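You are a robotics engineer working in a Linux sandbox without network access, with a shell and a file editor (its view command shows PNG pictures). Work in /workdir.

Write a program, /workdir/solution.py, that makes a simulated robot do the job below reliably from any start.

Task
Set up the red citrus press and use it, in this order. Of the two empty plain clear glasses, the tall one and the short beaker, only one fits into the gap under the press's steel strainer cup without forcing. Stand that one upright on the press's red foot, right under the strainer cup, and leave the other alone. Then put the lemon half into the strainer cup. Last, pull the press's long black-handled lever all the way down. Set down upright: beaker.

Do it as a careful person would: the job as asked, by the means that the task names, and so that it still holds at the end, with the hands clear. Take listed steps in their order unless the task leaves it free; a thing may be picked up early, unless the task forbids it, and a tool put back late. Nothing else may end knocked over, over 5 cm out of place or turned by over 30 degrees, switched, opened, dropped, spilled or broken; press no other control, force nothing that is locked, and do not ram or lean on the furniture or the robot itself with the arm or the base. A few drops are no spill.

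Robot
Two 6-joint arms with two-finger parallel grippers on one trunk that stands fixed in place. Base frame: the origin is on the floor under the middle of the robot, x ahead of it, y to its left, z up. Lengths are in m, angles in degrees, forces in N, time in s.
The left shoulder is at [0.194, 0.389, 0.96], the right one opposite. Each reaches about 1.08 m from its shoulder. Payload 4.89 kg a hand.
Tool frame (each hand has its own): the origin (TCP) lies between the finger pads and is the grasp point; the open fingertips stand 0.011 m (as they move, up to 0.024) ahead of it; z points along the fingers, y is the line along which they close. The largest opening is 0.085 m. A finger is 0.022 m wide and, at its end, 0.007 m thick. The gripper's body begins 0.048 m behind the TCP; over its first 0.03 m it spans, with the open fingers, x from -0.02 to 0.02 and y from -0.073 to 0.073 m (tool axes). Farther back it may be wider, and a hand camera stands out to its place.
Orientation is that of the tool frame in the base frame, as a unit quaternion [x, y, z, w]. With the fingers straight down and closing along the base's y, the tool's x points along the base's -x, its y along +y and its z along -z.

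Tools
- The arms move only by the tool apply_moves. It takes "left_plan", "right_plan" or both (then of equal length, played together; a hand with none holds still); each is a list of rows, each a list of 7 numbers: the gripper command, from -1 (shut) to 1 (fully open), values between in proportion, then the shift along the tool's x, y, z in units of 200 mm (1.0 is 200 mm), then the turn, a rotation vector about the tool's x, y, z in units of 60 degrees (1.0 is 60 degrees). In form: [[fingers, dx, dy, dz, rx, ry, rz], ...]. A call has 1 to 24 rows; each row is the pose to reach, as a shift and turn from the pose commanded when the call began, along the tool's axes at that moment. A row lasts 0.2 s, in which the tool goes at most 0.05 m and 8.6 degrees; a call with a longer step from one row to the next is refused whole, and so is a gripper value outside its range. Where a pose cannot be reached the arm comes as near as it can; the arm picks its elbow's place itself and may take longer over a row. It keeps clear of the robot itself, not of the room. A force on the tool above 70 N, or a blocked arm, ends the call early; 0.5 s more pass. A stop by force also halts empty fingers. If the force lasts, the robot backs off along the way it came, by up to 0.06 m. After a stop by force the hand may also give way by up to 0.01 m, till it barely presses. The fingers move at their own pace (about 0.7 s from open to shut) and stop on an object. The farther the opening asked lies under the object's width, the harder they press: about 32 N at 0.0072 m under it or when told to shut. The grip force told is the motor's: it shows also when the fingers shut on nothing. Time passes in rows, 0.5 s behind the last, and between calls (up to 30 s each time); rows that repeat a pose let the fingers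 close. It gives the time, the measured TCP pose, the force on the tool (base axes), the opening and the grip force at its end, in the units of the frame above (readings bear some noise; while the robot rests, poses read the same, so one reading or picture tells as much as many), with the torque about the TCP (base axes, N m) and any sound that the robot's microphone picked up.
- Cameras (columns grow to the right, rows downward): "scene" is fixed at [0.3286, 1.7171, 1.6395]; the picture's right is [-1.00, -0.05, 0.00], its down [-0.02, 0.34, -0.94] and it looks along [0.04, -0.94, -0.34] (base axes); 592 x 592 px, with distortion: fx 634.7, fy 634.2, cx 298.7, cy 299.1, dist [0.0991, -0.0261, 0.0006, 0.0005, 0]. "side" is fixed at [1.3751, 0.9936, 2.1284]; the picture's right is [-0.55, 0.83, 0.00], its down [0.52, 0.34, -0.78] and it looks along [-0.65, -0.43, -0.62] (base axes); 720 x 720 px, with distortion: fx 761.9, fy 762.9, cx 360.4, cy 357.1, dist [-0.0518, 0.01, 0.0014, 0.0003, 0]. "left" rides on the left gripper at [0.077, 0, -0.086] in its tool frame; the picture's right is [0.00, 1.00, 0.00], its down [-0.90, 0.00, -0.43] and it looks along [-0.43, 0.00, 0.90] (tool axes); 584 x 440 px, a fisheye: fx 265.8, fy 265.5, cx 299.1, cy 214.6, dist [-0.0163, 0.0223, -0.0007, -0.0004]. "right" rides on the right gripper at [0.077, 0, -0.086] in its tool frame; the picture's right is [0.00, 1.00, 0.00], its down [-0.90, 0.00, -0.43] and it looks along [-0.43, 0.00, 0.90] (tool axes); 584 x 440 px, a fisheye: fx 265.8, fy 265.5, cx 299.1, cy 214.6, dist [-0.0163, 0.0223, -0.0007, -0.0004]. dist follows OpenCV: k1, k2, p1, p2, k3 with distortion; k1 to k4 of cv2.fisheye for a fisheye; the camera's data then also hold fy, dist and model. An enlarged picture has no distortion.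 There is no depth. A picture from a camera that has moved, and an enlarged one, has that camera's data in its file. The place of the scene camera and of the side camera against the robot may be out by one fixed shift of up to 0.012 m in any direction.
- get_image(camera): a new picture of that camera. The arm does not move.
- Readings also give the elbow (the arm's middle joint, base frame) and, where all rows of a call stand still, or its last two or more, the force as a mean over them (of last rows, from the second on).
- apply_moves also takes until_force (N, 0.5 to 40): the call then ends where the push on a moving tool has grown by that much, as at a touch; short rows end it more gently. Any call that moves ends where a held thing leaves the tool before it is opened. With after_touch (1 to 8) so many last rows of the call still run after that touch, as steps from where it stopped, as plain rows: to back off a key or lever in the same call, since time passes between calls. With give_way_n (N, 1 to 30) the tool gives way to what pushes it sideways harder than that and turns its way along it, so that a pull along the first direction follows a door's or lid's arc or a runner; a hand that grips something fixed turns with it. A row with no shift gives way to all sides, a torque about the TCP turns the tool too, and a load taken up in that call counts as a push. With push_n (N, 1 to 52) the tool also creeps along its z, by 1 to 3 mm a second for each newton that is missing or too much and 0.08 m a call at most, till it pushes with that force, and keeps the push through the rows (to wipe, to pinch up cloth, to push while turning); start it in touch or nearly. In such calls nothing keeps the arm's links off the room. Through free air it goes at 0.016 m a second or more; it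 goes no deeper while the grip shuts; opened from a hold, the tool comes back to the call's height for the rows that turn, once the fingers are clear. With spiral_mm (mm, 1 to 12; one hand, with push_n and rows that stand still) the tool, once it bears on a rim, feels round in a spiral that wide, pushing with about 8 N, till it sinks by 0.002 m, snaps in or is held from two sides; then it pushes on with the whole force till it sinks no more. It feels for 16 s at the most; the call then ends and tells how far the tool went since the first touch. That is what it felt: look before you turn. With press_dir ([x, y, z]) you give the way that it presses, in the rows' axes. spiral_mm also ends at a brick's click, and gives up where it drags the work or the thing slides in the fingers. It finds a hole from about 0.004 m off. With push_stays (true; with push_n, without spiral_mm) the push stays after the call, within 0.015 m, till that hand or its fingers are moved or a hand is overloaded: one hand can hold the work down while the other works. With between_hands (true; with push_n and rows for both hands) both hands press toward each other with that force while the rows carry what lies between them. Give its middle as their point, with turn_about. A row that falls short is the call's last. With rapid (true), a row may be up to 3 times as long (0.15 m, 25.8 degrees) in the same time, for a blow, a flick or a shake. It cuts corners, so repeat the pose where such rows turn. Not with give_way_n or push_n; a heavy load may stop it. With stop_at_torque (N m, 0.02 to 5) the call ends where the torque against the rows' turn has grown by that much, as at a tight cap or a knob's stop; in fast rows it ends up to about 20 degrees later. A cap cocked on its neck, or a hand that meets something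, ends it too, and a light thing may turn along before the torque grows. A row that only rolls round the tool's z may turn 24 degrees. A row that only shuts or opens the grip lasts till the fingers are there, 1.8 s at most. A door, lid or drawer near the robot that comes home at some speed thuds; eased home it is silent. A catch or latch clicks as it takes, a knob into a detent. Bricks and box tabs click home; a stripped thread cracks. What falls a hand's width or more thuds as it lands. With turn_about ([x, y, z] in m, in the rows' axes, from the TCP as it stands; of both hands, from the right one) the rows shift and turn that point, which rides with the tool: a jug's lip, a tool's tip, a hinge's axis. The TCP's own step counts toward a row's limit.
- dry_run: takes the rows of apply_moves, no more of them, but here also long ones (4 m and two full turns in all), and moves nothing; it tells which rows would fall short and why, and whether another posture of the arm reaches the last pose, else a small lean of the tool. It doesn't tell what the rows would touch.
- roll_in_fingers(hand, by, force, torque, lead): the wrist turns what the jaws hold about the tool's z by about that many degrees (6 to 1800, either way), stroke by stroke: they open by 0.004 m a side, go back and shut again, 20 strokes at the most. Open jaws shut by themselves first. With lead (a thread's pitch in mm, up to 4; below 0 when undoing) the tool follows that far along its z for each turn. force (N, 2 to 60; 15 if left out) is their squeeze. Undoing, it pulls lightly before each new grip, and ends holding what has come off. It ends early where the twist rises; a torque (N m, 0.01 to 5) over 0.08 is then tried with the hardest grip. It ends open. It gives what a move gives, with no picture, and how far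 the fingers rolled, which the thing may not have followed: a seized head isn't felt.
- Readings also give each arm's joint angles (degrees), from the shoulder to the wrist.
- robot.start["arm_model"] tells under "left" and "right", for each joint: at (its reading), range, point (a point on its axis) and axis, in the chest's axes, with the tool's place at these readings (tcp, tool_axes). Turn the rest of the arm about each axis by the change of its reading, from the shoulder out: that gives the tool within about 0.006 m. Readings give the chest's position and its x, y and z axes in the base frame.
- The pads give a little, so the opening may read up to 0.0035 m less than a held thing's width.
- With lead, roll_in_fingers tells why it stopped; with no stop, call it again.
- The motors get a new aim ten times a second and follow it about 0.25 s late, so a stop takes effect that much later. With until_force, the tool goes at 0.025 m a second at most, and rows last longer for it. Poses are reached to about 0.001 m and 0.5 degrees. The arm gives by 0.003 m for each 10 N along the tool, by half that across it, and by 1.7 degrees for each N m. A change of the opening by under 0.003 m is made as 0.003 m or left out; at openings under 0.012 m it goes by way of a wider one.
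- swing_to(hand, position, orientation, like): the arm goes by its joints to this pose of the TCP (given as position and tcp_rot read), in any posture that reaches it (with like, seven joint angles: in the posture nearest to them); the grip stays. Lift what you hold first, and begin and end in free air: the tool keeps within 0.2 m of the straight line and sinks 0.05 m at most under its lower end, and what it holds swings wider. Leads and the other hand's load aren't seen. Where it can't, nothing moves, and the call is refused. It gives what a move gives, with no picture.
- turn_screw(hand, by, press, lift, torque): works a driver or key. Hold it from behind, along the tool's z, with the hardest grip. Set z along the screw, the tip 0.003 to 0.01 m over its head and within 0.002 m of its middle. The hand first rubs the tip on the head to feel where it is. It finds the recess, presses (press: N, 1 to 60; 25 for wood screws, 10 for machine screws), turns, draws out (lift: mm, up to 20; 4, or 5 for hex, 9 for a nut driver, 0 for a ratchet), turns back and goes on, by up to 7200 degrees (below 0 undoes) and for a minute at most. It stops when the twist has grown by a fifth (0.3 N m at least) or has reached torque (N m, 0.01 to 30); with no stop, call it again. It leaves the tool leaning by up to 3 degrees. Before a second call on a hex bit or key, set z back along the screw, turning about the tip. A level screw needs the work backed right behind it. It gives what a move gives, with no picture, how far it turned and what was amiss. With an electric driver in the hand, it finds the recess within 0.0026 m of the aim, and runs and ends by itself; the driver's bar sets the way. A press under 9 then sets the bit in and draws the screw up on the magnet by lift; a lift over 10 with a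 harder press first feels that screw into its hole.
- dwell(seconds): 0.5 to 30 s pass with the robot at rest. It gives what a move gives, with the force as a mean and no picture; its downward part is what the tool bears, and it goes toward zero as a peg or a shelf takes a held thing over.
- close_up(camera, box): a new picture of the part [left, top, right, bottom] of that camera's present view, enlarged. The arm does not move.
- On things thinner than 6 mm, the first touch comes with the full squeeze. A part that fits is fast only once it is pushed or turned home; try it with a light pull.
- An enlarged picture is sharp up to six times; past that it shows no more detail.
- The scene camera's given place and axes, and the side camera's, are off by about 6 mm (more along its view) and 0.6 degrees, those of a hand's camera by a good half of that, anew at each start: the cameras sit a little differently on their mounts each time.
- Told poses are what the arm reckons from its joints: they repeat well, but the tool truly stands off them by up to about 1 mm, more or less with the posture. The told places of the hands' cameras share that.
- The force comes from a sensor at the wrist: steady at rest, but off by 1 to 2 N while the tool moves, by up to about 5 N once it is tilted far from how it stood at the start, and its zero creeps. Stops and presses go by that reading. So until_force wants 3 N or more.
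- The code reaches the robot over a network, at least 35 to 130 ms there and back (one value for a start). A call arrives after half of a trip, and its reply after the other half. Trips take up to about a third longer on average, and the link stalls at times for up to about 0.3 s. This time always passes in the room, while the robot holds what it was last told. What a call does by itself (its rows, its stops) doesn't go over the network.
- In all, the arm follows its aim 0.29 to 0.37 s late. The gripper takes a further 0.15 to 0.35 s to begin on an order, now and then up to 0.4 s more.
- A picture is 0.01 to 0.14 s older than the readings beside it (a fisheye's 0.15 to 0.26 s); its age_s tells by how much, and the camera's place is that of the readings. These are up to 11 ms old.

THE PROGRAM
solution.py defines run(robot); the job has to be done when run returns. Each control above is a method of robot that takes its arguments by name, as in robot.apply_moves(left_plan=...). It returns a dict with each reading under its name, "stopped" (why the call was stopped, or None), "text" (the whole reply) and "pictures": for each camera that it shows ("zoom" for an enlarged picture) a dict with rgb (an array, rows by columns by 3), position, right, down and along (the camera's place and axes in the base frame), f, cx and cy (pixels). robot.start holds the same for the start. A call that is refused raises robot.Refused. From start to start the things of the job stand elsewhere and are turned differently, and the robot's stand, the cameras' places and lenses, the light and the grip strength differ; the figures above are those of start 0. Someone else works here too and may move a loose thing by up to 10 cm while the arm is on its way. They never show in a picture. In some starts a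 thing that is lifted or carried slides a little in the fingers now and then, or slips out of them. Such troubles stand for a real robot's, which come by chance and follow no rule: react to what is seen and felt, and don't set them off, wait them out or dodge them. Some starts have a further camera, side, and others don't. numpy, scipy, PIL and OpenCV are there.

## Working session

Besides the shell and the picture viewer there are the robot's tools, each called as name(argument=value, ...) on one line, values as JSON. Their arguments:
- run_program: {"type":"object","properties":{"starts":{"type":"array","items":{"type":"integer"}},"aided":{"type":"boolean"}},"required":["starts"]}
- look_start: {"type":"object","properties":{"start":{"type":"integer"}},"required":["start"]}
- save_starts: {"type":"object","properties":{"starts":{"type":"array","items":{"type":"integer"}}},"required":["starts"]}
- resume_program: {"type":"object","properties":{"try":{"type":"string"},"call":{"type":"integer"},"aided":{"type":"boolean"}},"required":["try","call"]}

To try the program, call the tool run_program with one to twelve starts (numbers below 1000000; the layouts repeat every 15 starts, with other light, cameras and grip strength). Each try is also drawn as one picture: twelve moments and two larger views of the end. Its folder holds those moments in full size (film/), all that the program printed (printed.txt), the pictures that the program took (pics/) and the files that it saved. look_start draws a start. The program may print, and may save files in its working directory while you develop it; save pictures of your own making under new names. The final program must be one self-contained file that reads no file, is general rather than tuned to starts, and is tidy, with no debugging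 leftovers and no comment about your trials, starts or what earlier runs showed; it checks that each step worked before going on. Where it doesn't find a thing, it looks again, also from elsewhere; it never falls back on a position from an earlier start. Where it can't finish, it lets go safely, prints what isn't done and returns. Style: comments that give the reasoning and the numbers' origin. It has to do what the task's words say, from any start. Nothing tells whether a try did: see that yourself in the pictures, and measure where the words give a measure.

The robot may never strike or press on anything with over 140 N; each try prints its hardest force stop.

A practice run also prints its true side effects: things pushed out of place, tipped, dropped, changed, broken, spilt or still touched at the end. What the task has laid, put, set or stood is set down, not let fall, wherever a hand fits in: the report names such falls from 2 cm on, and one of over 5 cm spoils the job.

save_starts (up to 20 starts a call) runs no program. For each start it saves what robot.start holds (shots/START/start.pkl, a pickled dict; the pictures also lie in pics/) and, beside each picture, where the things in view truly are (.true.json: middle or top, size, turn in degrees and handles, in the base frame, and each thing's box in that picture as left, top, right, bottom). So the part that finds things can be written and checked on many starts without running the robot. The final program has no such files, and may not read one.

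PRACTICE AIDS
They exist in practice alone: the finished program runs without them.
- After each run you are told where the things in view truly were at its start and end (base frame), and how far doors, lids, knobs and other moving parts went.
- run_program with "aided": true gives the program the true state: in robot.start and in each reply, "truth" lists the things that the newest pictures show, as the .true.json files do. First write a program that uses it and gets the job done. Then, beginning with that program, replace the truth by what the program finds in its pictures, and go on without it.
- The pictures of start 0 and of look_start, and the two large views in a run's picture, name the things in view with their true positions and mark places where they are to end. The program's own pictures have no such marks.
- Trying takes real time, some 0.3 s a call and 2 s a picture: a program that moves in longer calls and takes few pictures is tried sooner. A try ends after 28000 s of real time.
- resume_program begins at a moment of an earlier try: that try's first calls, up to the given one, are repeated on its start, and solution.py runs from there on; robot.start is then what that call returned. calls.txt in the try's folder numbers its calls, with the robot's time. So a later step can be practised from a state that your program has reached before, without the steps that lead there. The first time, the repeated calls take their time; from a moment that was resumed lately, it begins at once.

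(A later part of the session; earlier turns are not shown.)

run_program(starts=[7,1,2,3,4,5,6,8,9,10,11], aided=true)

```text
start 7: the program ran to its end; ended at 191 s after 168 calls; force stops 0; side effects: none; picture: runs/021_start7/film.png
truly, at the start (base frame, m): juice beaker middle [0.363, 0.561, 0.943], turned 179.0 degrees; foot of the press top [0.523, 0.396, 0.912], turned 45.0 degrees; lemon half middle [0.286, 0.803, 0.94], turned 57.0 degrees; press's strainer top [0.523, 0.396, 1.075], turned 45.0 degrees; press lever middle [0.601, 0.318, 1.298], turned to 100.0 degrees (shut 100.0, open 0.0)
truly, at the end (base frame, m): juice beaker middle [0.522, 0.395, 0.955], turned 178.0 degrees; foot of the press top [0.523, 0.396, 0.912], turned 45.0 degrees; lemon half middle [0.523, 0.396, 1.093], turned 57.0 degrees; press's strainer top [0.523, 0.396, 1.075], turned 45.0 degrees; press lever middle [0.601, 0.318, 1.298], turned to 100.0 degrees (shut 100.0, open 0.0); syrup pump middle [0.648, 0.505, 1.094], slid to -0.0 (shut 0.0, open 0.013); sugar syrup bottle middle [0.661, 0.491, 0.981], turned -135.0 degrees; lid middle [0.728, 0.601, 1.066], turned -145.0 degrees; lemon juice bottle middle [0.728, 0.601, 0.986], turned -145.0 degrees; lid middle [0.849, 0.516, 1.136], turned -140.0 degrees; wooden board middle [0.243, 0.717, 0.911], turned 48.0 degrees; gin bottle middle [0.849, 0.516, 1.021], turned -140.0 degrees; tall glass middle [0.416, 0.841, 0.975], turned 45.0 degrees
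truly, parts that move: press lever turns from 100 (shut) to 0 (open) degrees: 100 at the start, 100 to 100 on the way, 100 at the end; syrup pump slides from 0 (shut) to 13 (open) mm: -0 at the start, -0 to -0 on the way, -0 at the end; top bar drawer unit drawer slides from 0 (shut) to 475 (open) mm: 0 at the start, 0 to 0 on the way, 0 at the end; second bar drawer unit drawer slides from 0 (shut) to 475 (open) mm: 0 at the start, 0 to 0 on the way, 0 at the end
Not done: pull the lever down (the lever could not be pulled all the way down).

start 1: the program ran to its end; ended at 179 s after 130 calls; force stops 0; side effects: none; picture: runs/021_start1/film.png
truly, at the start (base frame, m): juice beaker middle [0.662, 0.078, 0.943], turned 159.0 degrees; foot of the press top [0.7, -0.09, 0.912], turned 0.0 degrees; lemon half middle [0.893, 0.403, 0.94], turned 91.0 degrees; press's strainer top [0.7, -0.09, 1.075], turned 0.0 degrees; press lever middle [0.7, -0.201, 1.298], turned to 100.0 degrees (shut 100.0, open 0.0); syrup pump middle [0.865, -0.101, 1.094], slid to -0.0 (shut 0.0, open 0.013)
truly, at the end (base frame, m): juice beaker middle [0.7, -0.09, 0.955], turned 159.0 degrees; foot of the press top [0.7, -0.09, 0.912], turned 0.0 degrees; lemon half middle [0.7, -0.089, 1.092], turned 91.0 degrees; press's strainer top [0.7, -0.09, 1.075], turned 0.0 degrees; press lever middle [0.7, -0.201, 1.298], turned to 100.0 degrees (shut 100.0, open 0.0); syrup pump middle [0.865, -0.101, 1.094], slid to -0.0 (shut 0.0, open 0.013)
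truly, parts that move: press lever turns from 100 (shut) to 0 (open) degrees: 100 at the start, -0 to 100 on the way, 100 at the end; syrup pump slides from 0 (shut) to 13 (open) mm: -0 at the start, -0 to -0 on the way, -0 at the end; top bar drawer unit drawer slides from 0 (shut) to 475 (open) mm: 0 at the start, 0 to 0 on the way, 0 at the end; second bar drawer unit drawer slides from 0 (shut) to 475 (open) mm: 0 at the start, 0 to 0 on the way, 0 at the end
Done.

start 2: the program ran to its end; ended at 186 s after 129 calls; force stops 0; side effects: none; picture: runs/021_start2/film.png
truly, at the start (base frame, m): juice beaker middle [0.829, 0.139, 0.943], turned 98.0 degrees; foot of the press top [0.65, 0.01, 0.912], turned 0.0 degrees; lemon half middle [0.75, 0.398, 0.94], turned -31.0 degrees; press's strainer top [0.65, 0.01, 1.075], turned 0.0 degrees; press lever middle [0.65, -0.101, 1.298], turned to 100.0 degrees (shut 100.0, open 0.0); wooden board middle [0.75, 0.398, 0.911], turned 3.0 degrees; syrup pump middle [0.815, -0.001, 1.094], slid to -0.0 (shut 0.0, open 0.013)
truly, at the end (base frame, m): juice beaker middle [0.651, 0.011, 0.955], turned 99.0 degrees; foot of the press top [0.65, 0.01, 0.912], turned 0.0 degrees; lemon half middle [0.651, 0.012, 1.093], turned -31.0 degrees; press's strainer top [0.65, 0.01, 1.075], turned 0.0 degrees; press lever middle [0.65, -0.101, 1.298], turned to 100.0 degrees (shut 100.0, open 0.0); syrup pump middle [0.815, -0.001, 1.094], slid to -0.0 (shut 0.0, open 0.013)
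truly, parts that move: press lever turns from 100 (shut) to 0 (open) degrees: 100 at the start, -0 to 100 on the way, 100 at the end; syrup pump slides from 0 (shut) to 13 (open) mm: -0 at the start, -0 to -0 on the way, -0 at the end
Done.

start 3: the program ran to its end; ended at 204 s after 156 calls; force stops 0; side effects: none; picture: runs/021_start3/film.png
truly, at the start (base frame, m): juice beaker middle [0.748, 0.181, 0.943], turned -13.0 degrees; foot of the press top [0.65, 0.01, 0.912], turned 0.0 degrees; lemon half middle [0.88, 0.448, 0.94], turned 108.0 degrees; press's strainer top [0.65, 0.01, 1.075], turned 0.0 degrees; press lever middle [0.65, -0.101, 1.298], turned to 100.0 degrees (shut 100.0, open 0.0); syrup pump middle [0.815, -0.001, 1.094], slid to -0.0 (shut 0.0, open 0.013)
truly, at the end (base frame, m): juice beaker middle [0.65, 0.011, 0.955], turned -13.0 degrees; foot of the press top [0.65, 0.01, 0.912], turned 0.0 degrees; lemon half middle [0.652, 0.011, 1.092], turned 106.0 degrees; press's strainer top [0.65, 0.01, 1.075], turned 0.0 degrees; press lever middle [0.65, -0.101, 1.298], turned to 100.0 degrees (shut 100.0, open 0.0); syrup pump middle [0.815, -0.001, 1.094], slid to -0.0 (shut 0.0, open 0.013)
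truly, parts that move: press lever turns from 100 (shut) to 0 (open) degrees: 100 at the start, -0 to 100 on the way, 100 at the end; syrup pump slides from 0 (shut) to 13 (open) mm: -0 at the start, -0 to -0 on the way, -0 at the end; top bar drawer unit drawer slides from 0 (shut) to 475 (open) mm: 0 at the start, 0 to 0 on the way, 0 at the end; second bar drawer unit drawer slides from 0 (shut) to 475 (open) mm: 0 at the start, 0 to 0 on the way, 0 at the end
Done.

start 4: the program ran to its end; ended at 195 s after 157 calls; force stops 0; side effects: none; picture: runs/021_start4/film.png
truly, at the start (base frame, m): juice beaker middle [0.853, 0.213, 0.943], turned -144.0 degrees; foot of the press top [0.7, 0.01, 0.912], turned 0.0 degrees; lemon half middle [0.821, 0.374, 0.94], turned 14.0 degrees; press's strainer top [0.7, 0.01, 1.075], turned 0.0 degrees; press lever middle [0.7, -0.101, 1.298], turned to 100.0 degrees (shut 100.0, open 0.0)
truly, at the end (base frame, m): juice beaker middle [0.701, 0.01, 0.955], turned -144.0 degrees; foot of the press top [0.7, 0.01, 0.912], turned 0.0 degrees; lemon half middle [0.699, 0.012, 1.092], turned 13.0 degrees; press's strainer top [0.7, 0.01, 1.075], turned 0.0 degrees; press lever middle [0.7, -0.101, 1.298], turned to 100.0 degrees (shut 100.0, open 0.0); syrup pump middle [0.865, -0.001, 1.094], slid to -0.0 (shut 0.0, open 0.013)
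truly, parts that move: press lever turns from 100 (shut) to 0 (open) degrees: 100 at the start, -0 to 100 on the way, 100 at the end; syrup pump slides from 0 (shut) to 13 (open) mm: -0 at the start, -0 to -0 on the way, -0 at the end
Done.

start 5: the program ran to its end; ended at 162 s after 125 calls; force stops 0; side effects: press lever is still touched; picture: runs/021_start5/film.png
truly, at the start (base frame, m): juice beaker middle [0.852, 0.072, 0.943], turned 65.0 degrees; foot of the press top [0.7, -0.04, 0.912], turned 0.0 degrees; lemon half middle [0.786, 0.334, 0.94], turned -60.0 degrees; press's strainer top [0.7, -0.04, 1.075], turned 0.0 degrees; press lever middle [0.7, -0.151, 1.298], turned to 100.0 degrees (shut 100.0, open 0.0); syrup pump middle [0.865, -0.051, 1.094], slid to -0.0 (shut 0.0, open 0.013)
truly, at the end (base frame, m): juice beaker middle [0.699, -0.04, 0.955], turned 65.0 degrees; foot of the press top [0.7, -0.04, 0.912], turned 0.0 degrees; lemon half middle [0.701, -0.038, 1.092], turned -59.0 degrees; press's strainer top [0.7, -0.04, 1.075], turned 0.0 degrees; press lever middle [0.7, 0.035, 1.133], turned to 2.0 degrees (shut 100.0, open 0.0); syrup pump middle [0.865, -0.051, 1.094], slid to -0.0 (shut 0.0, open 0.013); sugar syrup bottle middle [0.865, -0.07, 0.981], turned 180.0 degrees; wooden board middle [0.841, 0.385, 0.911], turned 3.0 degrees; lid middle [0.99, -0.04, 1.066], turned 170.0 degrees; lemon juice bottle middle [0.99, -0.04, 0.986], turned 170.0 degrees; tall glass middle [1.051, 0.35, 0.975], turned 0.0 degrees
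truly, parts that move: press lever turns from 100 (shut) to 0 (open) degrees: 100 at the start, -0 to 100 on the way, 2 at the end; syrup pump slides from 0 (shut) to 13 (open) mm: -0 at the start, -0 to -0 on the way, -0 at the end
Not done: pull the lever down (the arm was stopped: it fell short of its aim).

start 6: the program ran to its end; ended at 203 s after 159 calls; force stops 0; side effects: none; picture: runs/021_start6/film.png
truly, at the start (base frame, m): juice beaker middle [0.751, 0.088, 0.943], turned 46.0 degrees; foot of the press top [0.65, -0.04, 0.912], turned 0.0 degrees; lemon half middle [0.815, 0.242, 0.94], turned 67.0 degrees; press's strainer top [0.65, -0.04, 1.075], turned 0.0 degrees; press lever middle [0.65, -0.151, 1.298], turned to 100.0 degrees (shut 100.0, open 0.0); wooden board middle [0.75, 0.284, 0.911], turned 3.0 degrees; syrup pump middle [0.815, -0.051, 1.094], slid to -0.0 (shut 0.0, open 0.013)
truly, at the end (base frame, m): juice beaker middle [0.651, -0.04, 0.955], turned 46.0 degrees; foot of the press top [0.65, -0.04, 0.912], turned 0.0 degrees; lemon half middle [0.651, -0.039, 1.092], turned 71.0 degrees; press's strainer top [0.65, -0.04, 1.075], turned 0.0 degrees; press lever middle [0.65, -0.151, 1.298], turned to 100.0 degrees (shut 100.0, open 0.0); wooden board middle [0.75, 0.284, 0.911], turned 3.0 degrees; syrup pump middle [0.815, -0.051, 1.094], slid to -0.0 (shut 0.0, open 0.013)
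truly, parts that move: press lever turns from 100 (shut) to 0 (open) degrees: 100 at the start, 0 to 100 on the way, 100 at the end; syrup pump slides from 0 (shut) to 13 (open) mm: -0 at the start, -0 to -0 on the way, -0 at the end
Done.

start 8: the program ran to its end; ended at 189 s after 149 calls; force stops 0; side effects: none; picture: runs/021_start8/film.png
truly, at the start (base frame, m): juice beaker middle [0.777, 0.04, 0.943], turned 10.0 degrees; foot of the press top [0.65, -0.09, 0.912], turned 0.0 degrees; lemon half middle [0.82, 0.355, 0.94], turned 73.0 degrees; press's strainer top [0.65, -0.09, 1.075], turned 0.0 degrees; press lever middle [0.65, -0.201, 1.298], turned to 100.0 degrees (shut 100.0, open 0.0); syrup pump middle [0.815, -0.101, 1.094], slid to -0.0 (shut 0.0, open 0.013); wooden board middle [0.75, 0.389, 0.911], turned 3.0 degrees; sugar syrup bottle middle [0.815, -0.12, 0.981], turned 180.0 degrees
truly, at the end (base frame, m): juice beaker middle [0.651, -0.089, 0.955], turned 10.0 degrees; foot of the press top [0.65, -0.09, 0.912], turned 0.0 degrees; lemon half middle [0.651, -0.089, 1.092], turned 73.0 degrees; press's strainer top [0.65, -0.09, 1.075], turned 0.0 degrees; press lever middle [0.65, -0.201, 1.298], turned to 100.0 degrees (shut 100.0, open 0.0); wooden board middle [0.75, 0.389, 0.911], turned 3.0 degrees; syrup pump middle [0.815, -0.101, 1.094], slid to -0.0 (shut 0.0, open 0.013)
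truly, parts that move: press lever turns from 100 (shut) to 0 (open) degrees: 100 at the start, -0 to 100 on the way, 100 at the end; syrup pump slides from 0 (shut) to 13 (open) mm: -0 at the start, -0 to -0 on the way, -0 at the end; top bar drawer unit drawer slides from 0 (shut) to 475 (open) mm: 0 at the start, 0 to 0 on the way, 0 at the end; second bar drawer unit drawer slides from 0 (shut) to 475 (open) mm: 0 at the start, 0 to 0 on the way, 0 at the end
Done.

start 9: the program ran to its end; ended at 203 s after 159 calls; force stops 0; side effects: none; picture: runs/021_start9/film.png
truly, at the start (base frame, m): juice beaker middle [0.809, 0.105, 0.943], turned -110.0 degrees; foot of the press top [0.7, -0.09, 0.912], turned 0.0 degrees; lemon half middle [1.031, 0.326, 0.94], turned -18.0 degrees; press's strainer top [0.7, -0.09, 1.075], turned 0.0 degrees; press lever middle [0.7, -0.201, 1.298], turned to 100.0 degrees (shut 100.0, open 0.0); syrup pump middle [0.865, -0.101, 1.094], slid to -0.0 (shut 0.0, open 0.013)
truly, at the end (base frame, m): juice beaker middle [0.7, -0.09, 0.955], turned -110.0 degrees; foot of the press top [0.7, -0.09, 0.912], turned 0.0 degrees; lemon half middle [0.699, -0.089, 1.092], turned -17.0 degrees; press's strainer top [0.7, -0.09, 1.075], turned 0.0 degrees; press lever middle [0.7, -0.201, 1.298], turned to 100.0 degrees (shut 100.0, open 0.0); syrup pump middle [0.865, -0.101, 1.094], slid to -0.0 (shut 0.0, open 0.013)
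truly, parts that move: press lever turns from 100 (shut) to 0 (open) degrees: 100 at the start, -0 to 100 on the way, 100 at the end; syrup pump slides from 0 (shut) to 13 (open) mm: -0 at the start, -0 to -0 on the way, -0 at the end; top bar drawer unit drawer slides from 0 (shut) to 475 (open) mm: 0 at the start, 0 to 0 on the way, 0 at the end; second bar drawer unit drawer slides from 0 (shut) to 475 (open) mm: 0 at the start, 0 to 0 on the way, 0 at the end
Done.

start 10: the program ran to its end; ended at 165 s after 125 calls; force stops 0; side effects: press lever is still touched; picture: runs/021_start10/film.png
truly, at the start (base frame, m): juice beaker middle [0.842, 0.185, 0.943], turned -130.0 degrees; foot of the press top [0.7, -0.04, 0.912], turned 0.0 degrees; lemon half middle [0.793, 0.375, 0.94], turned 145.0 degrees; press's strainer top [0.7, -0.04, 1.075], turned 0.0 degrees; press lever middle [0.7, -0.151, 1.298], turned to 100.0 degrees (shut 100.0, open 0.0); syrup pump middle [0.865, -0.051, 1.094], slid to -0.0 (shut 0.0, open 0.013)
truly, at the end (base frame, m): juice beaker middle [0.7, -0.04, 0.955], turned -130.0 degrees; foot of the press top [0.7, -0.04, 0.912], turned 0.0 degrees; lemon half middle [0.701, -0.038, 1.092], turned 145.0 degrees; press's strainer top [0.7, -0.04, 1.075], turned 0.0 degrees; press lever middle [0.7, 0.035, 1.133], turned to 2.1 degrees (shut 100.0, open 0.0); syrup pump middle [0.865, -0.051, 1.094], slid to -0.0 (shut 0.0, open 0.013); sugar syrup bottle middle [0.865, -0.07, 0.981], turned 180.0 degrees; lid middle [0.99, -0.04, 1.066], turned 170.0 degrees; wooden board middle [0.875, 0.385, 0.911], turned 3.0 degrees; lemon juice bottle middle [0.99, -0.04, 0.986], turned 170.0 degrees
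truly, parts that move: press lever turns from 100 (shut) to 0 (open) degrees: 100 at the start, -0 to 100 on the way, 2.1 at the end; syrup pump slides from 0 (shut) to 13 (open) mm: -0 at the start, -0 to -0 on the way, -0 at the end; top bar drawer unit drawer slides from 0 (shut) to 475 (open) mm: 0 at the start, 0 to 0 on the way, 0 at the end
Not done: pull the lever down (the arm was stopped: it fell short of its aim).

start 11: the program ran to its end; ended at 194 s after 132 calls; force stops 0; side effects: none; picture: runs/021_start11/film.png
truly, at the start (base frame, m): juice beaker middle [0.866, 0.16, 0.943], turned -160.0 degrees; foot of the press top [0.65, -0.04, 0.912], turned 0.0 degrees; lemon half middle [0.835, 0.367, 0.94], turned 166.0 degrees; press's strainer top [0.65, -0.04, 1.075], turned 0.0 degrees; press lever middle [0.65, -0.151, 1.298], turned to 100.0 degrees (shut 100.0, open 0.0); wooden board middle [0.75, 0.343, 0.911], turned 3.0 degrees; syrup pump middle [0.815, -0.051, 1.094], slid to -0.0 (shut 0.0, open 0.013)
truly, at the end (base frame, m): juice beaker middle [0.649, -0.041, 0.955], turned -170.0 degrees; foot of the press top [0.65, -0.04, 0.912], turned 0.0 degrees; lemon half middle [0.65, -0.04, 1.092], turned 165.0 degrees; press's strainer top [0.65, -0.04, 1.075], turned 0.0 degrees; press lever middle [0.65, -0.151, 1.298], turned to 100.0 degrees (shut 100.0, open 0.0); wooden board middle [0.75, 0.343, 0.911], turned 3.0 degrees; syrup pump middle [0.815, -0.051, 1.094], slid to -0.0 (shut 0.0, open 0.013)
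truly, parts that move: press lever turns from 100 (shut) to 0 (open) degrees: 100 at the start, 0 to 100 on the way, 100 at the end; syrup pump slides from 0 (shut) to 13 (open) mm: -0 at the start, -0 to -0 on the way, -0 at the end; top bar drawer unit drawer slides from 0 (shut) to 475 (open) mm: 0 at the start, 0 to 0 on the way, 0 at the end; second bar drawer unit drawer slides from 0 (shut) to 475 (open) mm: 0 at the start, 0 to 0 on the way, 0 at the end
Done.
```

```bash
cd /workdir; python3 rep.py 021
```

```text
1(1) b:0.69/0.38 t:0.42/0.37,0.66/0.29 L:0.99,0.99,0.97,0.96 B:0.56,0.62,0.63 right(0,0,1) 40N thuds 1
2(2) b:0.72/0.33 t:0.62/0.39,0.61/0.33 L:0.99,0.97,0.93,0.89 B:0.63,0.62,0.64 left(-15,0,1) 44N thuds 1
3(3) b:0.75/0.32 t:0.65/0.39,0.59/0.34,0.67/0.38 L:0.98,0.98,0.11,0.99,0.96,0.94 B:0.64,0.56,0.59 moved left(-15,0,1) 43N thuds 1
4(4) b:0.75/0.31 t:0.69/0.37,0.65/0.38,0.67/0.38 L:0.98,0.98,0.34,0.98,0.91,0.78 B:0.73,0.61,0.60 moved left(-15,0,1) 42N thuds 1
5(5) b:0.70/0.37 t:0.46/0.37,0.58/0.33 L:0.98,0.96,0.94,0.85 B:0.63,0.57,0.60 right(15,0,1) 38N thuds 1
6(6) b:0.75/0.33 t:0.56/0.40,0.48/0.38,0.56/0.39 L:0.98,0.98,0.16,0.98,0.94,0.95 B:0.58,0.59,0.63 moved right(30,0,1) 35N thuds 1
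7(7) b:0.71/0.31,0.74/0.24,0.78/0.28 t:0.58/0.37,0.61/0.32,0.58/0.35 L:0.96,0.80,0.95,0.83,0.83,0.52 B:0.79,0.15,0.69,0.58,0.58 moved right(0,0,1) right(15,0,1) right(30,0,1) thuds 0
8(8) b:0.76/0.34,0.76/0.34 t:0.36/0.35,0.62/0.39,0.32/0.30 L:0.99,0.99,0.97,0.98 B:0.46,0.58,0.55 right(15,0,1) 38N thuds 1
9(9) b:0.79/0.36,0.82/0.36 t:0.69/0.39,0.64/0.34,0.66/0.41 L:0.99,0.94,0.99,0.87,0.91 B:0.15,0.74,0.68,0.67 moved right(0,0,1) 44N thuds 1
10(10) b:0.60/0.40 t:0.53/0.28,0.52/0.27 L:0.99,0.98,0.96,0.93 B:0.66,0.54,0.55 right(15,0,1) 35N thuds 1
11(11) b:0.68/0.34 t:0.44/0.39,0.62/0.34 L:0.99,0.99,0.95,0.97 B:0.64,0.55,0.53 right(30,0,1) 35N thuds 1
```

```bash
cd /workdir && ls && wc -l src/[0-9]*.py && cat build.sh devsol.py rep.py
```

```text
__pycache__
build.sh
dev.py
devsol.py
ds.py
exp1.py
exp2.py
exp3.py
feas.py
feas2.py
lay.pkl
lay.py
lib.py
mont.py
mounts.pkl
old
pics
rep.py
runs
shots
solution.py
spy.py
src
start0
summ.py
t1.py
t10.py
t11.py
t12.py
t13.py
t2.py
t3.py
t4.py
t5.py
t6.py
t7.py
t8.py
t9.py
v
    9 src/00_head.py
   89 src/10_kin.py
  119 src/20_world.py
  170 src/30_arm.py
  224 src/40_vision.py
  114 src/50_plan.py
  409 src/60_job.py
 1134 total
#!/bin/bash
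cd /workdir; cat src/[0-9]*.py > lib.py
import sys; sys.path.insert(0,'/workdir')
import numpy as np, lib, traceback
from spy import Spy
np.set_printoptions(precision=4,suppress=True,linewidth=200)
def run(robot0):
    robot=Spy(robot0)
    class J(lib.Job):
        def note(s,*a): robot.say('   #',*[round(float(x),3) if isinstance(x,(float,np.floating)) else x for x in a])
    try: lib.run(robot,J(robot))
    except Exception as e: robot.say(traceback.format_exc()); print('CRASH',repr(e))
"""Short report of a run's logs: python3 rep.py 015 [starts]"""
import sys,glob,re,json,numpy as np
for d in sorted(glob.glob(f'/workdir/runs/{sys.argv[1]}_start*'),key=lambda d:int(d.split('start')[-1])):
    s=int(d.split('start')[-1])
    if sys.argv[2:] and str(s) not in sys.argv[2:]: continue
    L=open(d+'/log.txt').read().split('\n'); N=[l[5:] for l in L if l.startswith('   #')]
    f=lambda l,k=-1: float(l.split()[k])
    rim=[l for l in N if l.startswith('rim') and f(l,-5)>0]
    out=[f'{s}({s%15})']
    for n in('beaker','tall'):
        r=[l for l in rim if n in l]; out.append(n[0]+':'+','.join(f'{f(l,-5):.2f}/{f(l,-3):.2f}' for l in r[:3]))
    out.append('L:'+','.join(f'{f(l):.2f}' for l in N if l.startswith('spot lemon'))[:60])
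    out.append('B:'+','.join(f'{f(l):.2f}' for l in N if l.startswith('spot beaker'))[:40])
    out+= [l.split()[0] if not l.startswith('carry') else 'LOST' if 'left the tool' in l else l[:60] for l in N if l.startswith(('moved','missed','banned','carry'))]
    out+= [l[6:].replace(' ','') for l in N if l.startswith('lever')]+['%.0fN'%f(l,1) for l in N if l.startswith('pressed')]
    out.append('thuds %d'%sum('thud' in l for l in L))
    out+=[l[:80] for l in L if l.startswith('REFUSED')]
    print(*out)
```

```bash
cd /workdir && cat src/00_head.py src/10_kin.py src/20_world.py src/30_arm.py
```

```text
"""Sets up the citrus press and uses it."""
import itertools
from collections import namedtuple

import cv2
import numpy as np
from scipy.optimize import least_squares
from scipy.spatial.transform import Rotation

UP = np.array([0.0, 0.0, 1.0])


def unit(v):
    v = np.asarray(v, float)
    return v / np.linalg.norm(v, axis=-1, keepdims=True)


def turn(axis, angle):
    """Rotation matrix (or a stack of them) about a unit axis, angle in radians."""
    return Rotation.from_rotvec(np.asarray(axis) * np.asarray(angle)[..., None]).as_matrix()


def dot(a, b):
    return np.sum(a * b, axis=-1)


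def apply(rot, v):
    return np.einsum("...ij,...j->...i", rot, v)


def angle_about(axis, a, b):
    """The angle that turns a into b about the axis."""
    return np.arctan2(dot(axis, np.cross(a, b)), dot(a, b) - dot(a, axis) * dot(b, axis))


class Kinematics:
    JOINTS = [0, 1, 3, 4, 5, 6]  # the third of the seven readings is a dummy

    def __init__(self, start, hand):
        model = start["arm_model"][hand]
        chest, axes = np.array(start["chest position"]), np.array(start["chest axes"])
        self.q0 = np.radians(model["at"])[self.JOINTS]
        self.low, self.high = np.radians(model["range"])[self.JOINTS].T
        self.point = chest + np.array(model["point"])[self.JOINTS] @ axes
        self.axis = unit(np.array(model["axis"])[self.JOINTS] @ axes)
        self.tcp = chest + np.array(model["tcp"]) @ axes
        self.rot = Rotation.from_matrix((np.array(model["tool_axes"]) @ axes).T).as_matrix()
        self.hand_length = dot(self.tcp - self.point[4], self.rot[:, 2])
        self.wrist = self.tcp - self.hand_length * self.rot[:, 2]
        self.branches = [(a, b) for a in (1, -1) for b in (1, -1)]
        self.branch = min(self.branches, key=lambda b: np.nan_to_num(
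            np.abs(self.inverse(self.tcp[None], self.rot[None], b) - self.q0).max(), nan=9.0))

    def forward(self, q):
        """Joint points (n, 6, 3), joint axes (n, 6, 3), TCP (n, 3) and tool axes (n, 3, 3)."""
        rot, shift = np.tile(np.eye(3), (len(q), 1, 1)), np.zeros((len(q), 3))
        points, axes = [], []
        for j in range(6):
            here = apply(rot, self.point[j]) + shift
            points.append(here)
            axes.append(apply(rot, self.axis[j]))
            rot = rot @ turn(self.axis[j], q[:, j] - self.q0[j])
            shift = here - apply(rot, self.point[j])
        return np.stack(points, 1), np.stack(axes, 1), apply(rot, self.tcp) + shift, rot @ self.rot

    def inverse(self, pos, rot, branch=None):
        """Closed-form joint angles (n, 6) in the posture the arm started in; NaN out of reach."""
        shoulder_side, wrist_side = branch or self.branch
        p, w = self.point, self.axis
        n = w[1]
        wrist = pos - self.hand_length * rot[:, :, 2] - p[0]
        with np.errstate(invalid="ignore"):
            offset = dot(self.wrist - p[0], n) / np.hypot(wrist[:, 0], wrist[:, 1])
            t0 = angle_about(w[0], n, wrist) + shoulder_side * np.arccos(offset)
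        lost = np.isnan(t0)
        back = turn(w[0], -np.nan_to_num(t0))
        wrist, rot = apply(back, wrist) + p[0], back @ rot
        link = wrist_side * unit(np.cross(n, rot[:, :, 2]) + 1e-9)
        pitch = angle_about(n, w[4], link)
        pitched = turn(n, pitch) @ self.rot
        t4 = angle_about(link, pitched[:, :, 2], rot[:, :, 2])
        bent = turn(link, t4) @ pitched
        t5 = angle_about(rot[:, :, 2], bent[:, :, 0], rot[:, :, 0]) * np.sign(dot(w[5], self.rot[:, 2]))
        reach = wrist - dot(self.wrist - p[4], w[4]) * link - p[1]
        upper, fore = p[2] - p[1], p[3] - p[2]
        upper, fore, reach = (v - dot(v, n)[..., None] * n for v in (upper, fore, reach))
        a, b = np.linalg.norm(upper), np.linalg.norm(fore)
        cosine = (dot(reach, reach) - a * a - b * b) / (2 * a * b)
        lost |= np.abs(cosine) > 1
        bend = angle_about(n, upper, fore)
        t2 = np.sign(bend) * np.arccos(np.clip(cosine, -1, 1)) - bend
        t1 = angle_about(n, upper + apply(turn(n, t2), fore), reach)
        q = self.q0 + np.stack([t0, t1, t2 * np.sign(dot(w[2], n)),
                                (pitch - t1 - t2) * np.sign(dot(w[3], n)), t4, t5], 1)
        middle = (self.low + self.high) / 2
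        q = middle + (q - middle + np.pi) % (2 * np.pi) - np.pi
        q[lost] = np.nan
        return q

COUNTER_Z = 0.900
FOOT_Z = 0.912
FOOT_LOW, FOOT_HIGH = np.array([-0.070, -0.125]), np.array([0.070, 0.070])
GRID_Z = 1.075
CUP_RIM_Z, CUP_RADIUS = 1.085, 0.047
SPOUT_Z = 1.022
PIVOT = np.array([0.0, -0.090, 1.135])
LEVER_UP = 100.0
HANDLE_FROM, HANDLE_TO, HANDLE_RADIUS = 0.22, 0.32, 0.013
BEAKER, TALL_GLASS, LEMON = "beaker", "tall glass", "lemon half"
RADIUS = {BEAKER: 0.033, TALL_GLASS: 0.033, LEMON: 0.029}
HEIGHT = {BEAKER: 0.085, TALL_GLASS: 0.150, LEMON: 0.036}
BOARD_SIZE, BOARD_Z = np.array([0.28, 0.18]), 0.922
MAX_OPENING = 0.085


def box(low, high):
    middle, half = (np.array(low) + high) / 2, (np.array(high) - low) / 2

    def distance(p):
        d = np.abs(p - middle) - half
        return np.linalg.norm(np.maximum(d, 0), axis=-1) + np.minimum(d.max(-1), 0)
    return distance


def post(u, v, radius, low, high):
    def distance(p):
        a = np.hypot(p[..., 0] - u, p[..., 1] - v) - radius
        b = np.abs(p[..., 2] - (low + high) / 2) - (high - low) / 2
        return np.hypot(np.maximum(a, 0), np.maximum(b, 0)) + np.minimum(np.maximum(a, b), 0)
    return distance


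def from_segment(p, a, b):
    t = np.clip(dot(p - a, b - a) / dot(b - a, b - a), 0, 1)
    return np.linalg.norm(p - a - t[..., None] * (b - a), axis=-1)


def rod(a, b, radius):
    a, b = np.array(a, float), np.array(b, float)
    return lambda p: from_segment(p, a, b) - radius


def strainer(p):
    """The cup with its 43 degree funnel and spout."""
    r = np.hypot(p[..., 0], p[..., 1])
    cup = post(0, 0, CUP_RADIUS, 1.037, CUP_RIM_Z)(p)
    cone = (r - 0.006) * 0.68 - (p[..., 2] - 1.037) * 0.73
    return np.minimum(np.maximum(cup, cone), post(0, 0, 0.006, SPOUT_Z, 1.04)(p))


def lever_axes(angle):
    """Along the lever, and the way its handle goes when it is pulled (press frame)."""
    c, s = np.cos(np.radians(angle)), np.sin(np.radians(angle))
    return np.array([0, c, s]), np.array([0, s, -c])


def lever(angle):
    along, ahead = lever_axes(angle)
    mouth = PIVOT + 0.09 * along + 0.045 * ahead
    bar = rod(PIVOT, PIVOT + HANDLE_TO * along, HANDLE_RADIUS)
    return lambda p: np.minimum(bar(p), np.maximum(np.linalg.norm(p - mouth, axis=-1) - 0.043, dot(p - mouth, ahead)))


FIXTURES = {
    "counter": box((-0.115, -0.225, 0.0), (2.0, 0.545, COUNTER_Z)),
    "foot": box((-0.07, -0.125, 0.89), (0.07, 0.07, FOOT_Z)),
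    "column": box((-0.02, -0.105, 0.9), (0.02, -0.074, 1.152)),
    "bracket": box((-0.011, -0.075, 1.055), (0.011, -0.04, 1.08)),
    "strainer": strainer,
    "syrup": post(0.165, -0.03, 0.046, 0.9, 1.065),
    "pump": rod((0.165, -0.03, 1.098), (0.165, 0.06, 1.096), 0.018),
    "bottles": box((0.25, -0.225, 0.9), (2.0, 0.035, 1.17)),
    "mat": box((0.35, -0.06, 0.9), (2.0, 0.24, 0.92)),
    "shakers": box((0.5, -0.06, 0.9), (2.0, 0.24, 1.1)),
}


def hand_spheres(opening):
    """Rows of x, y, z, radius in the tool frame; the first 12 are the fingers."""
    half = opening / 2
    tip = 0.024 - 0.013 * (opening / MAX_OPENING) ** 2
    fingers = [(x, s * (half + 0.006), tip - z, 0.006) for s in (1, -1) for x in (-0.005, 0.005)
               for z in (0.006, 0.02, 0.034)]
    links = [(x, s * y, z, 0.01) for s in (1, -1) for x in (-0.009, 0.009)
             for y, z in ((half + 0.022, tip - 0.048), (half / 2 + 0.041, tip - 0.075), (0.06, -0.088))]
    body = [(0, y, -0.064, 0.018) for y in (-0.02, 0, 0.02)]
    body += [(0, 0, z, 0.039) for z in (-0.12, -0.15, -0.18, -0.21, -0.24, -0.265)]
    plug = [(-0.055, y, z, 0.001) for y in (-0.016, 0, 0.016) for z in (-0.085, -0.096, -0.108, -0.12)]
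    camera = [(x, y, z, 0.001) for y in (-0.013, 0.013) for x, z in ((0.088, -0.081), (0.066, -0.091), (0.099, -0.103), (0.076, -0.114))]
    return np.array(fingers + links + body + plug + camera)


class Frame:
    def __init__(self, x, y, yaw):
        self.pose, self.yaw = np.array([x, y, yaw]), yaw
        self.origin, self.rot = np.array([x, y, 0.0]), turn(UP, yaw)

    def to_base(self, p):
        return self.origin + np.asarray(p) @ self.rot.T

    def from_base(self, p):
        return (np.asarray(p) - self.origin) @ self.rot

    def holds(self, shape):
        return lambda p: shape(self.from_base(p))


def union(shapes):
    return lambda p: np.minimum.reduce([shape(p) for shape in shapes])


TRUNK = union([box((-0.1, -0.56, 0.7), (0.19, 0.56, 0.8)), post(0, 0, 0.09, 0.8, 1.6)])
CLUTTER = box((-0.115, -0.225, 0.0), (2.0, 0.545, 1.06))


SCREWS = np.array([[u, v, 0.913] for u in (-0.056, 0.056) for v in (0.056, -0.112)])
BOARD = box((*-BOARD_SIZE / 2, COUNTER_Z), (*BOARD_SIZE / 2, BOARD_Z))
SHORT = "it fell short of its aim"


class GiveUp(Exception):
    """The job can't be carried on safely."""


def tool_rot(heading, dip):
    """Tool axes with the fingers closing level and the camera hanging on the lower side."""
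    h, d = np.radians(heading), np.radians(dip)
    z = np.array([np.cos(h) * np.cos(d), np.sin(h) * np.cos(d), -np.sin(d)])
    y = np.array([-np.sin(h), np.cos(h), 0.0])
    return np.stack([np.cross(y, z), y, z], 1)


def level(heading):
    return np.array([np.cos(np.radians(heading)), np.sin(np.radians(heading)), 0.0])


def subdivide(poses, step, degrees):
    """Positions and tool axes along straight lines between the poses, the first included."""
    pos, rot = [poses[0][0]], [poses[0][1]]
    for (p0, r0), (p1, r1) in zip(poses, poses[1:]):
        swing = Rotation.from_matrix(r0.T @ r1).as_rotvec()
        count = int(np.ceil(max(np.linalg.norm(p1 - p0) / step, np.degrees(np.linalg.norm(swing)) / degrees, 1)))
        part = np.arange(1, count + 1)[:, None] / count
        pos.extend(p0 + part * (p1 - p0))
        rot.extend(r0 @ Rotation.from_rotvec(part * swing).as_matrix())
    return np.array(pos), np.array(rot)


class Arm:
    def __init__(self, robot, hand):
        self.robot, self.hand = robot, hand
        self.kin = Kinematics(robot.start, hand)
        self.asked = MAX_OPENING
        self.read(robot.start)
        self.aim = self.home = self.pose

    def read(self, reply):
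        self.pos = np.array(reply[self.hand + "_position"], float)
        self.rot = Rotation.from_quat(reply[self.hand + "_tcp_rot"]).as_matrix()
        self.pose = (self.pos, self.rot)
        self.opening = reply[self.hand + "_opening"]
        self.force = np.array(reply[self.hand + "_force"], float)
        self.squeeze = reply[self.hand + "_grip_force"]

    def rows(self, pos, rot):
        p0, r0 = self.aim
        return np.column_stack([np.full(len(pos), 2 * self.asked / MAX_OPENING - 1), (pos - p0) @ r0 / 0.2,
                                Rotation.from_matrix(r0.T @ rot).as_rotvec(degrees=True) / 60]).round(5).tolist()

    def follow(self, poses, opening=None, speed=0.2, **options):
        if opening is not None:
            self.asked = float(np.clip(opening, 0, MAX_OPENING))
        pos, rot = subdivide([self.aim] + list(poses), 0.2 * speed, min(7.5, 80 * speed))
        for first in range(1, len(pos), 24):
            p, r = pos[first:first + 24], rot[first:first + 24]
            reply = self.robot.apply_moves(**{self.hand + "_plan": self.rows(p, r)}, **options)
            self.read(reply)
            load = np.linalg.norm(self.force)
            short = np.linalg.norm(self.pos - p[-1]) > 0.004 + 0.0004 * load or \
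                Rotation.from_matrix(self.rot.T @ r[-1]).magnitude() > 0.04 + 0.002 * load
            stopped = reply["stopped"] or (short and SHORT)
            self.aim = self.pose if stopped else (p[-1], r[-1])
            if stopped:
                return stopped
        return None

    def reaches(self, poses):
        pos, rot = map(np.array, zip(*poses))
        reply = self.robot.dry_run(**{self.hand + "_plan": self.rows(pos, rot)})
        return self.hand + " hand would fall short" not in reply

    def grip(self, opening):
        return self.follow([self.aim], opening)

    def spheres(self, q):
        points, axes, _, _ = self.kin.forward(q)
        n = axes[:, 1]
        knee = points[:, 2] + dot(points[:, 1] - points[:, 2], n)[:, None] * n
        wrist = points[:, 4] + dot(self.kin.wrist - self.kin.point[4], self.kin.axis[4]) * axes[:, 4]
        links = [(points[:, 1], knee, 0.06, 6), (knee, points[:, 2], 0.062, 2), (points[:, 2], points[:, 3], 0.047, 9),
                 (points[:, 3] + 0.15 * (points[:, 3] - points[:, 4]), points[:, 4], 0.044, 4),
                 (points[:, 4] + 0.2 * (points[:, 4] - wrist), wrist, 0.044, 4)]
        centres = [a[:, None] + np.linspace(0, 1, k)[:, None] * (b - a)[:, None] for a, b, _, k in links]
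        return np.concatenate(centres, 1), np.concatenate([[r] * k for _, _, r, k in links])

    def joints(self, pose):
        return self.kin.inverse(pose[0][None], pose[1][None])[0]

    def as_obstacle(self, pose):
        centres, radii = self.spheres(self.joints(pose)[None])
        hand = pose[0] + np.array([[0, 0, -0.04], [0, 0, -0.1], [0, 0, -0.18]]) @ pose[1].T
        centres, radii = np.concatenate([centres[0], hand]), np.concatenate([radii, [0.085, 0.1, 0.05]])
        return lambda p: (np.linalg.norm(p[..., None, :] - centres, axis=-1) - radii).min(-1)

    def slack(self, pos, rot, room, opening=MAX_OPENING, held=None, joined=True):
        q = self.kin.inverse(pos, rot)
        bad = np.isnan(q).any(1)
        if joined:
            bad[1:] |= np.abs(np.diff(q, axis=0)).max(1) > 0.5
        q[bad] = self.kin.q0
        hand = hand_spheres(opening)
        if held is not None:
            hand = np.concatenate([hand, held])
        hand_centres = pos[:, None] + hand[:, :3] @ rot.transpose(0, 2, 1)
        centres, radii = self.spheres(q)
        free = np.minimum((room(hand_centres) - hand[:, 3]).min(1), (room(centres) - radii).min(1) - 0.012)
        far = np.concatenate([hand_centres, centres[:, -8:]], 1)
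        base = self.kin.point[0]
        own = np.minimum.reduce([from_segment(far, centres[:, :1], centres[:, 5:6]) - 0.06,
                                 from_segment(far, base + 0.02 * UP, base - 0.16 * UP) - 0.07, TRUNK(far)])
        free = np.minimum(free, (own - np.concatenate([hand[:, 3], radii[-8:]])).min(1) - 0.02)
        degrees = np.degrees(np.minimum.reduce([np.minimum(q - self.kin.low, self.kin.high - q).min(1),
                                                np.abs(q[:, 4]) - 0.3, 2.53 - np.abs(q[:, 4]), q[:, 2] - 0.2]))
        return np.where(bad, -1.0, np.minimum(free, (degrees - 4) * 0.003))

    def clearance(self, poses, room, opening=MAX_OPENING, held=None):
        return self.slack(*subdivide(poses, 0.02, 6), room, opening, held).min()

    def route(self, goal, room, wanted=0.025):
        q0, q1 = self.joints(self.aim), self.joints(goal)
        if np.isnan(q0).any() or np.isnan(q1).any():
            return None
        ends = self.slack(np.array([self.aim[0], goal[0]]), np.array([self.aim[1], goal[1]]), room, joined=False)

        def leg(a, b):
            count = int(np.degrees(np.abs(b - a).max()) / 2.5) + 2
            _, _, pos, rot = self.kin.forward(a + np.linspace(0, 1, count)[:, None] * (b - a))
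            needed = np.full(count, wanted)
            for end, free in zip((self.aim[0], goal[0]), ends):
                needed = np.minimum(needed, free - 0.002 + 0.15 * np.linalg.norm(pos - end, axis=1))
            return list(zip(pos, rot))[1:] if (self.slack(pos, rot, room) >= needed).all() else None

        path = leg(q0, q1)
        if path:
            return path
        rng = np.random.default_rng(0)
        spread = np.repeat([0.15, 0.3, 0.5, 0.8], 150)[:, None]
        vias = q0 + rng.uniform(0.1, 0.9, spread.shape) * (q1 - q0) + spread * rng.normal(size=(len(spread), 6))
        vias = vias[((vias > self.kin.low) & (vias < self.kin.high)).all(1) & (vias[:, 4] * q0[4] > 0)]
        _, _, pos, rot = self.kin.forward(vias)
        order = np.argsort(np.linalg.norm(vias - q0, axis=1) + np.linalg.norm(vias - q1, axis=1))
        for k in order:
            if np.abs(self.kin.inverse(pos[k:k + 1], rot[k:k + 1]) - vias[k]).max() < 0.02 \
                    and self.slack(pos[k:k + 1], rot[k:k + 1], room)[0] > wanted:
                first = leg(q0, vias[k])
                second = first and leg(vias[k], q1)
                if second:
                    return first + second
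        return None

    def travel(self, goal, room, opening=MAX_OPENING):
        path = self.route(goal, room) or self.route(goal, room, 0.012)
        if not path:
            return False
        # Thin the finely checked path out to rows of up to 0.04 m and 7 degrees.
        rows, last = [], self.aim
        for pose, following in zip(path, path[1:]):
            if np.linalg.norm(following[0] - last[0]) > 0.04 or \
                    Rotation.from_matrix(last[1].T @ following[1]).magnitude() > np.radians(7.4):
                rows.append(pose)
                last = pose
        stopped = self.follow(rows + [goal], opening, speed=0.22)
        if stopped not in (None, SHORT):
            raise GiveUp(f"the {self.hand} arm was stopped on its way: {stopped}")
        return not stopped
```

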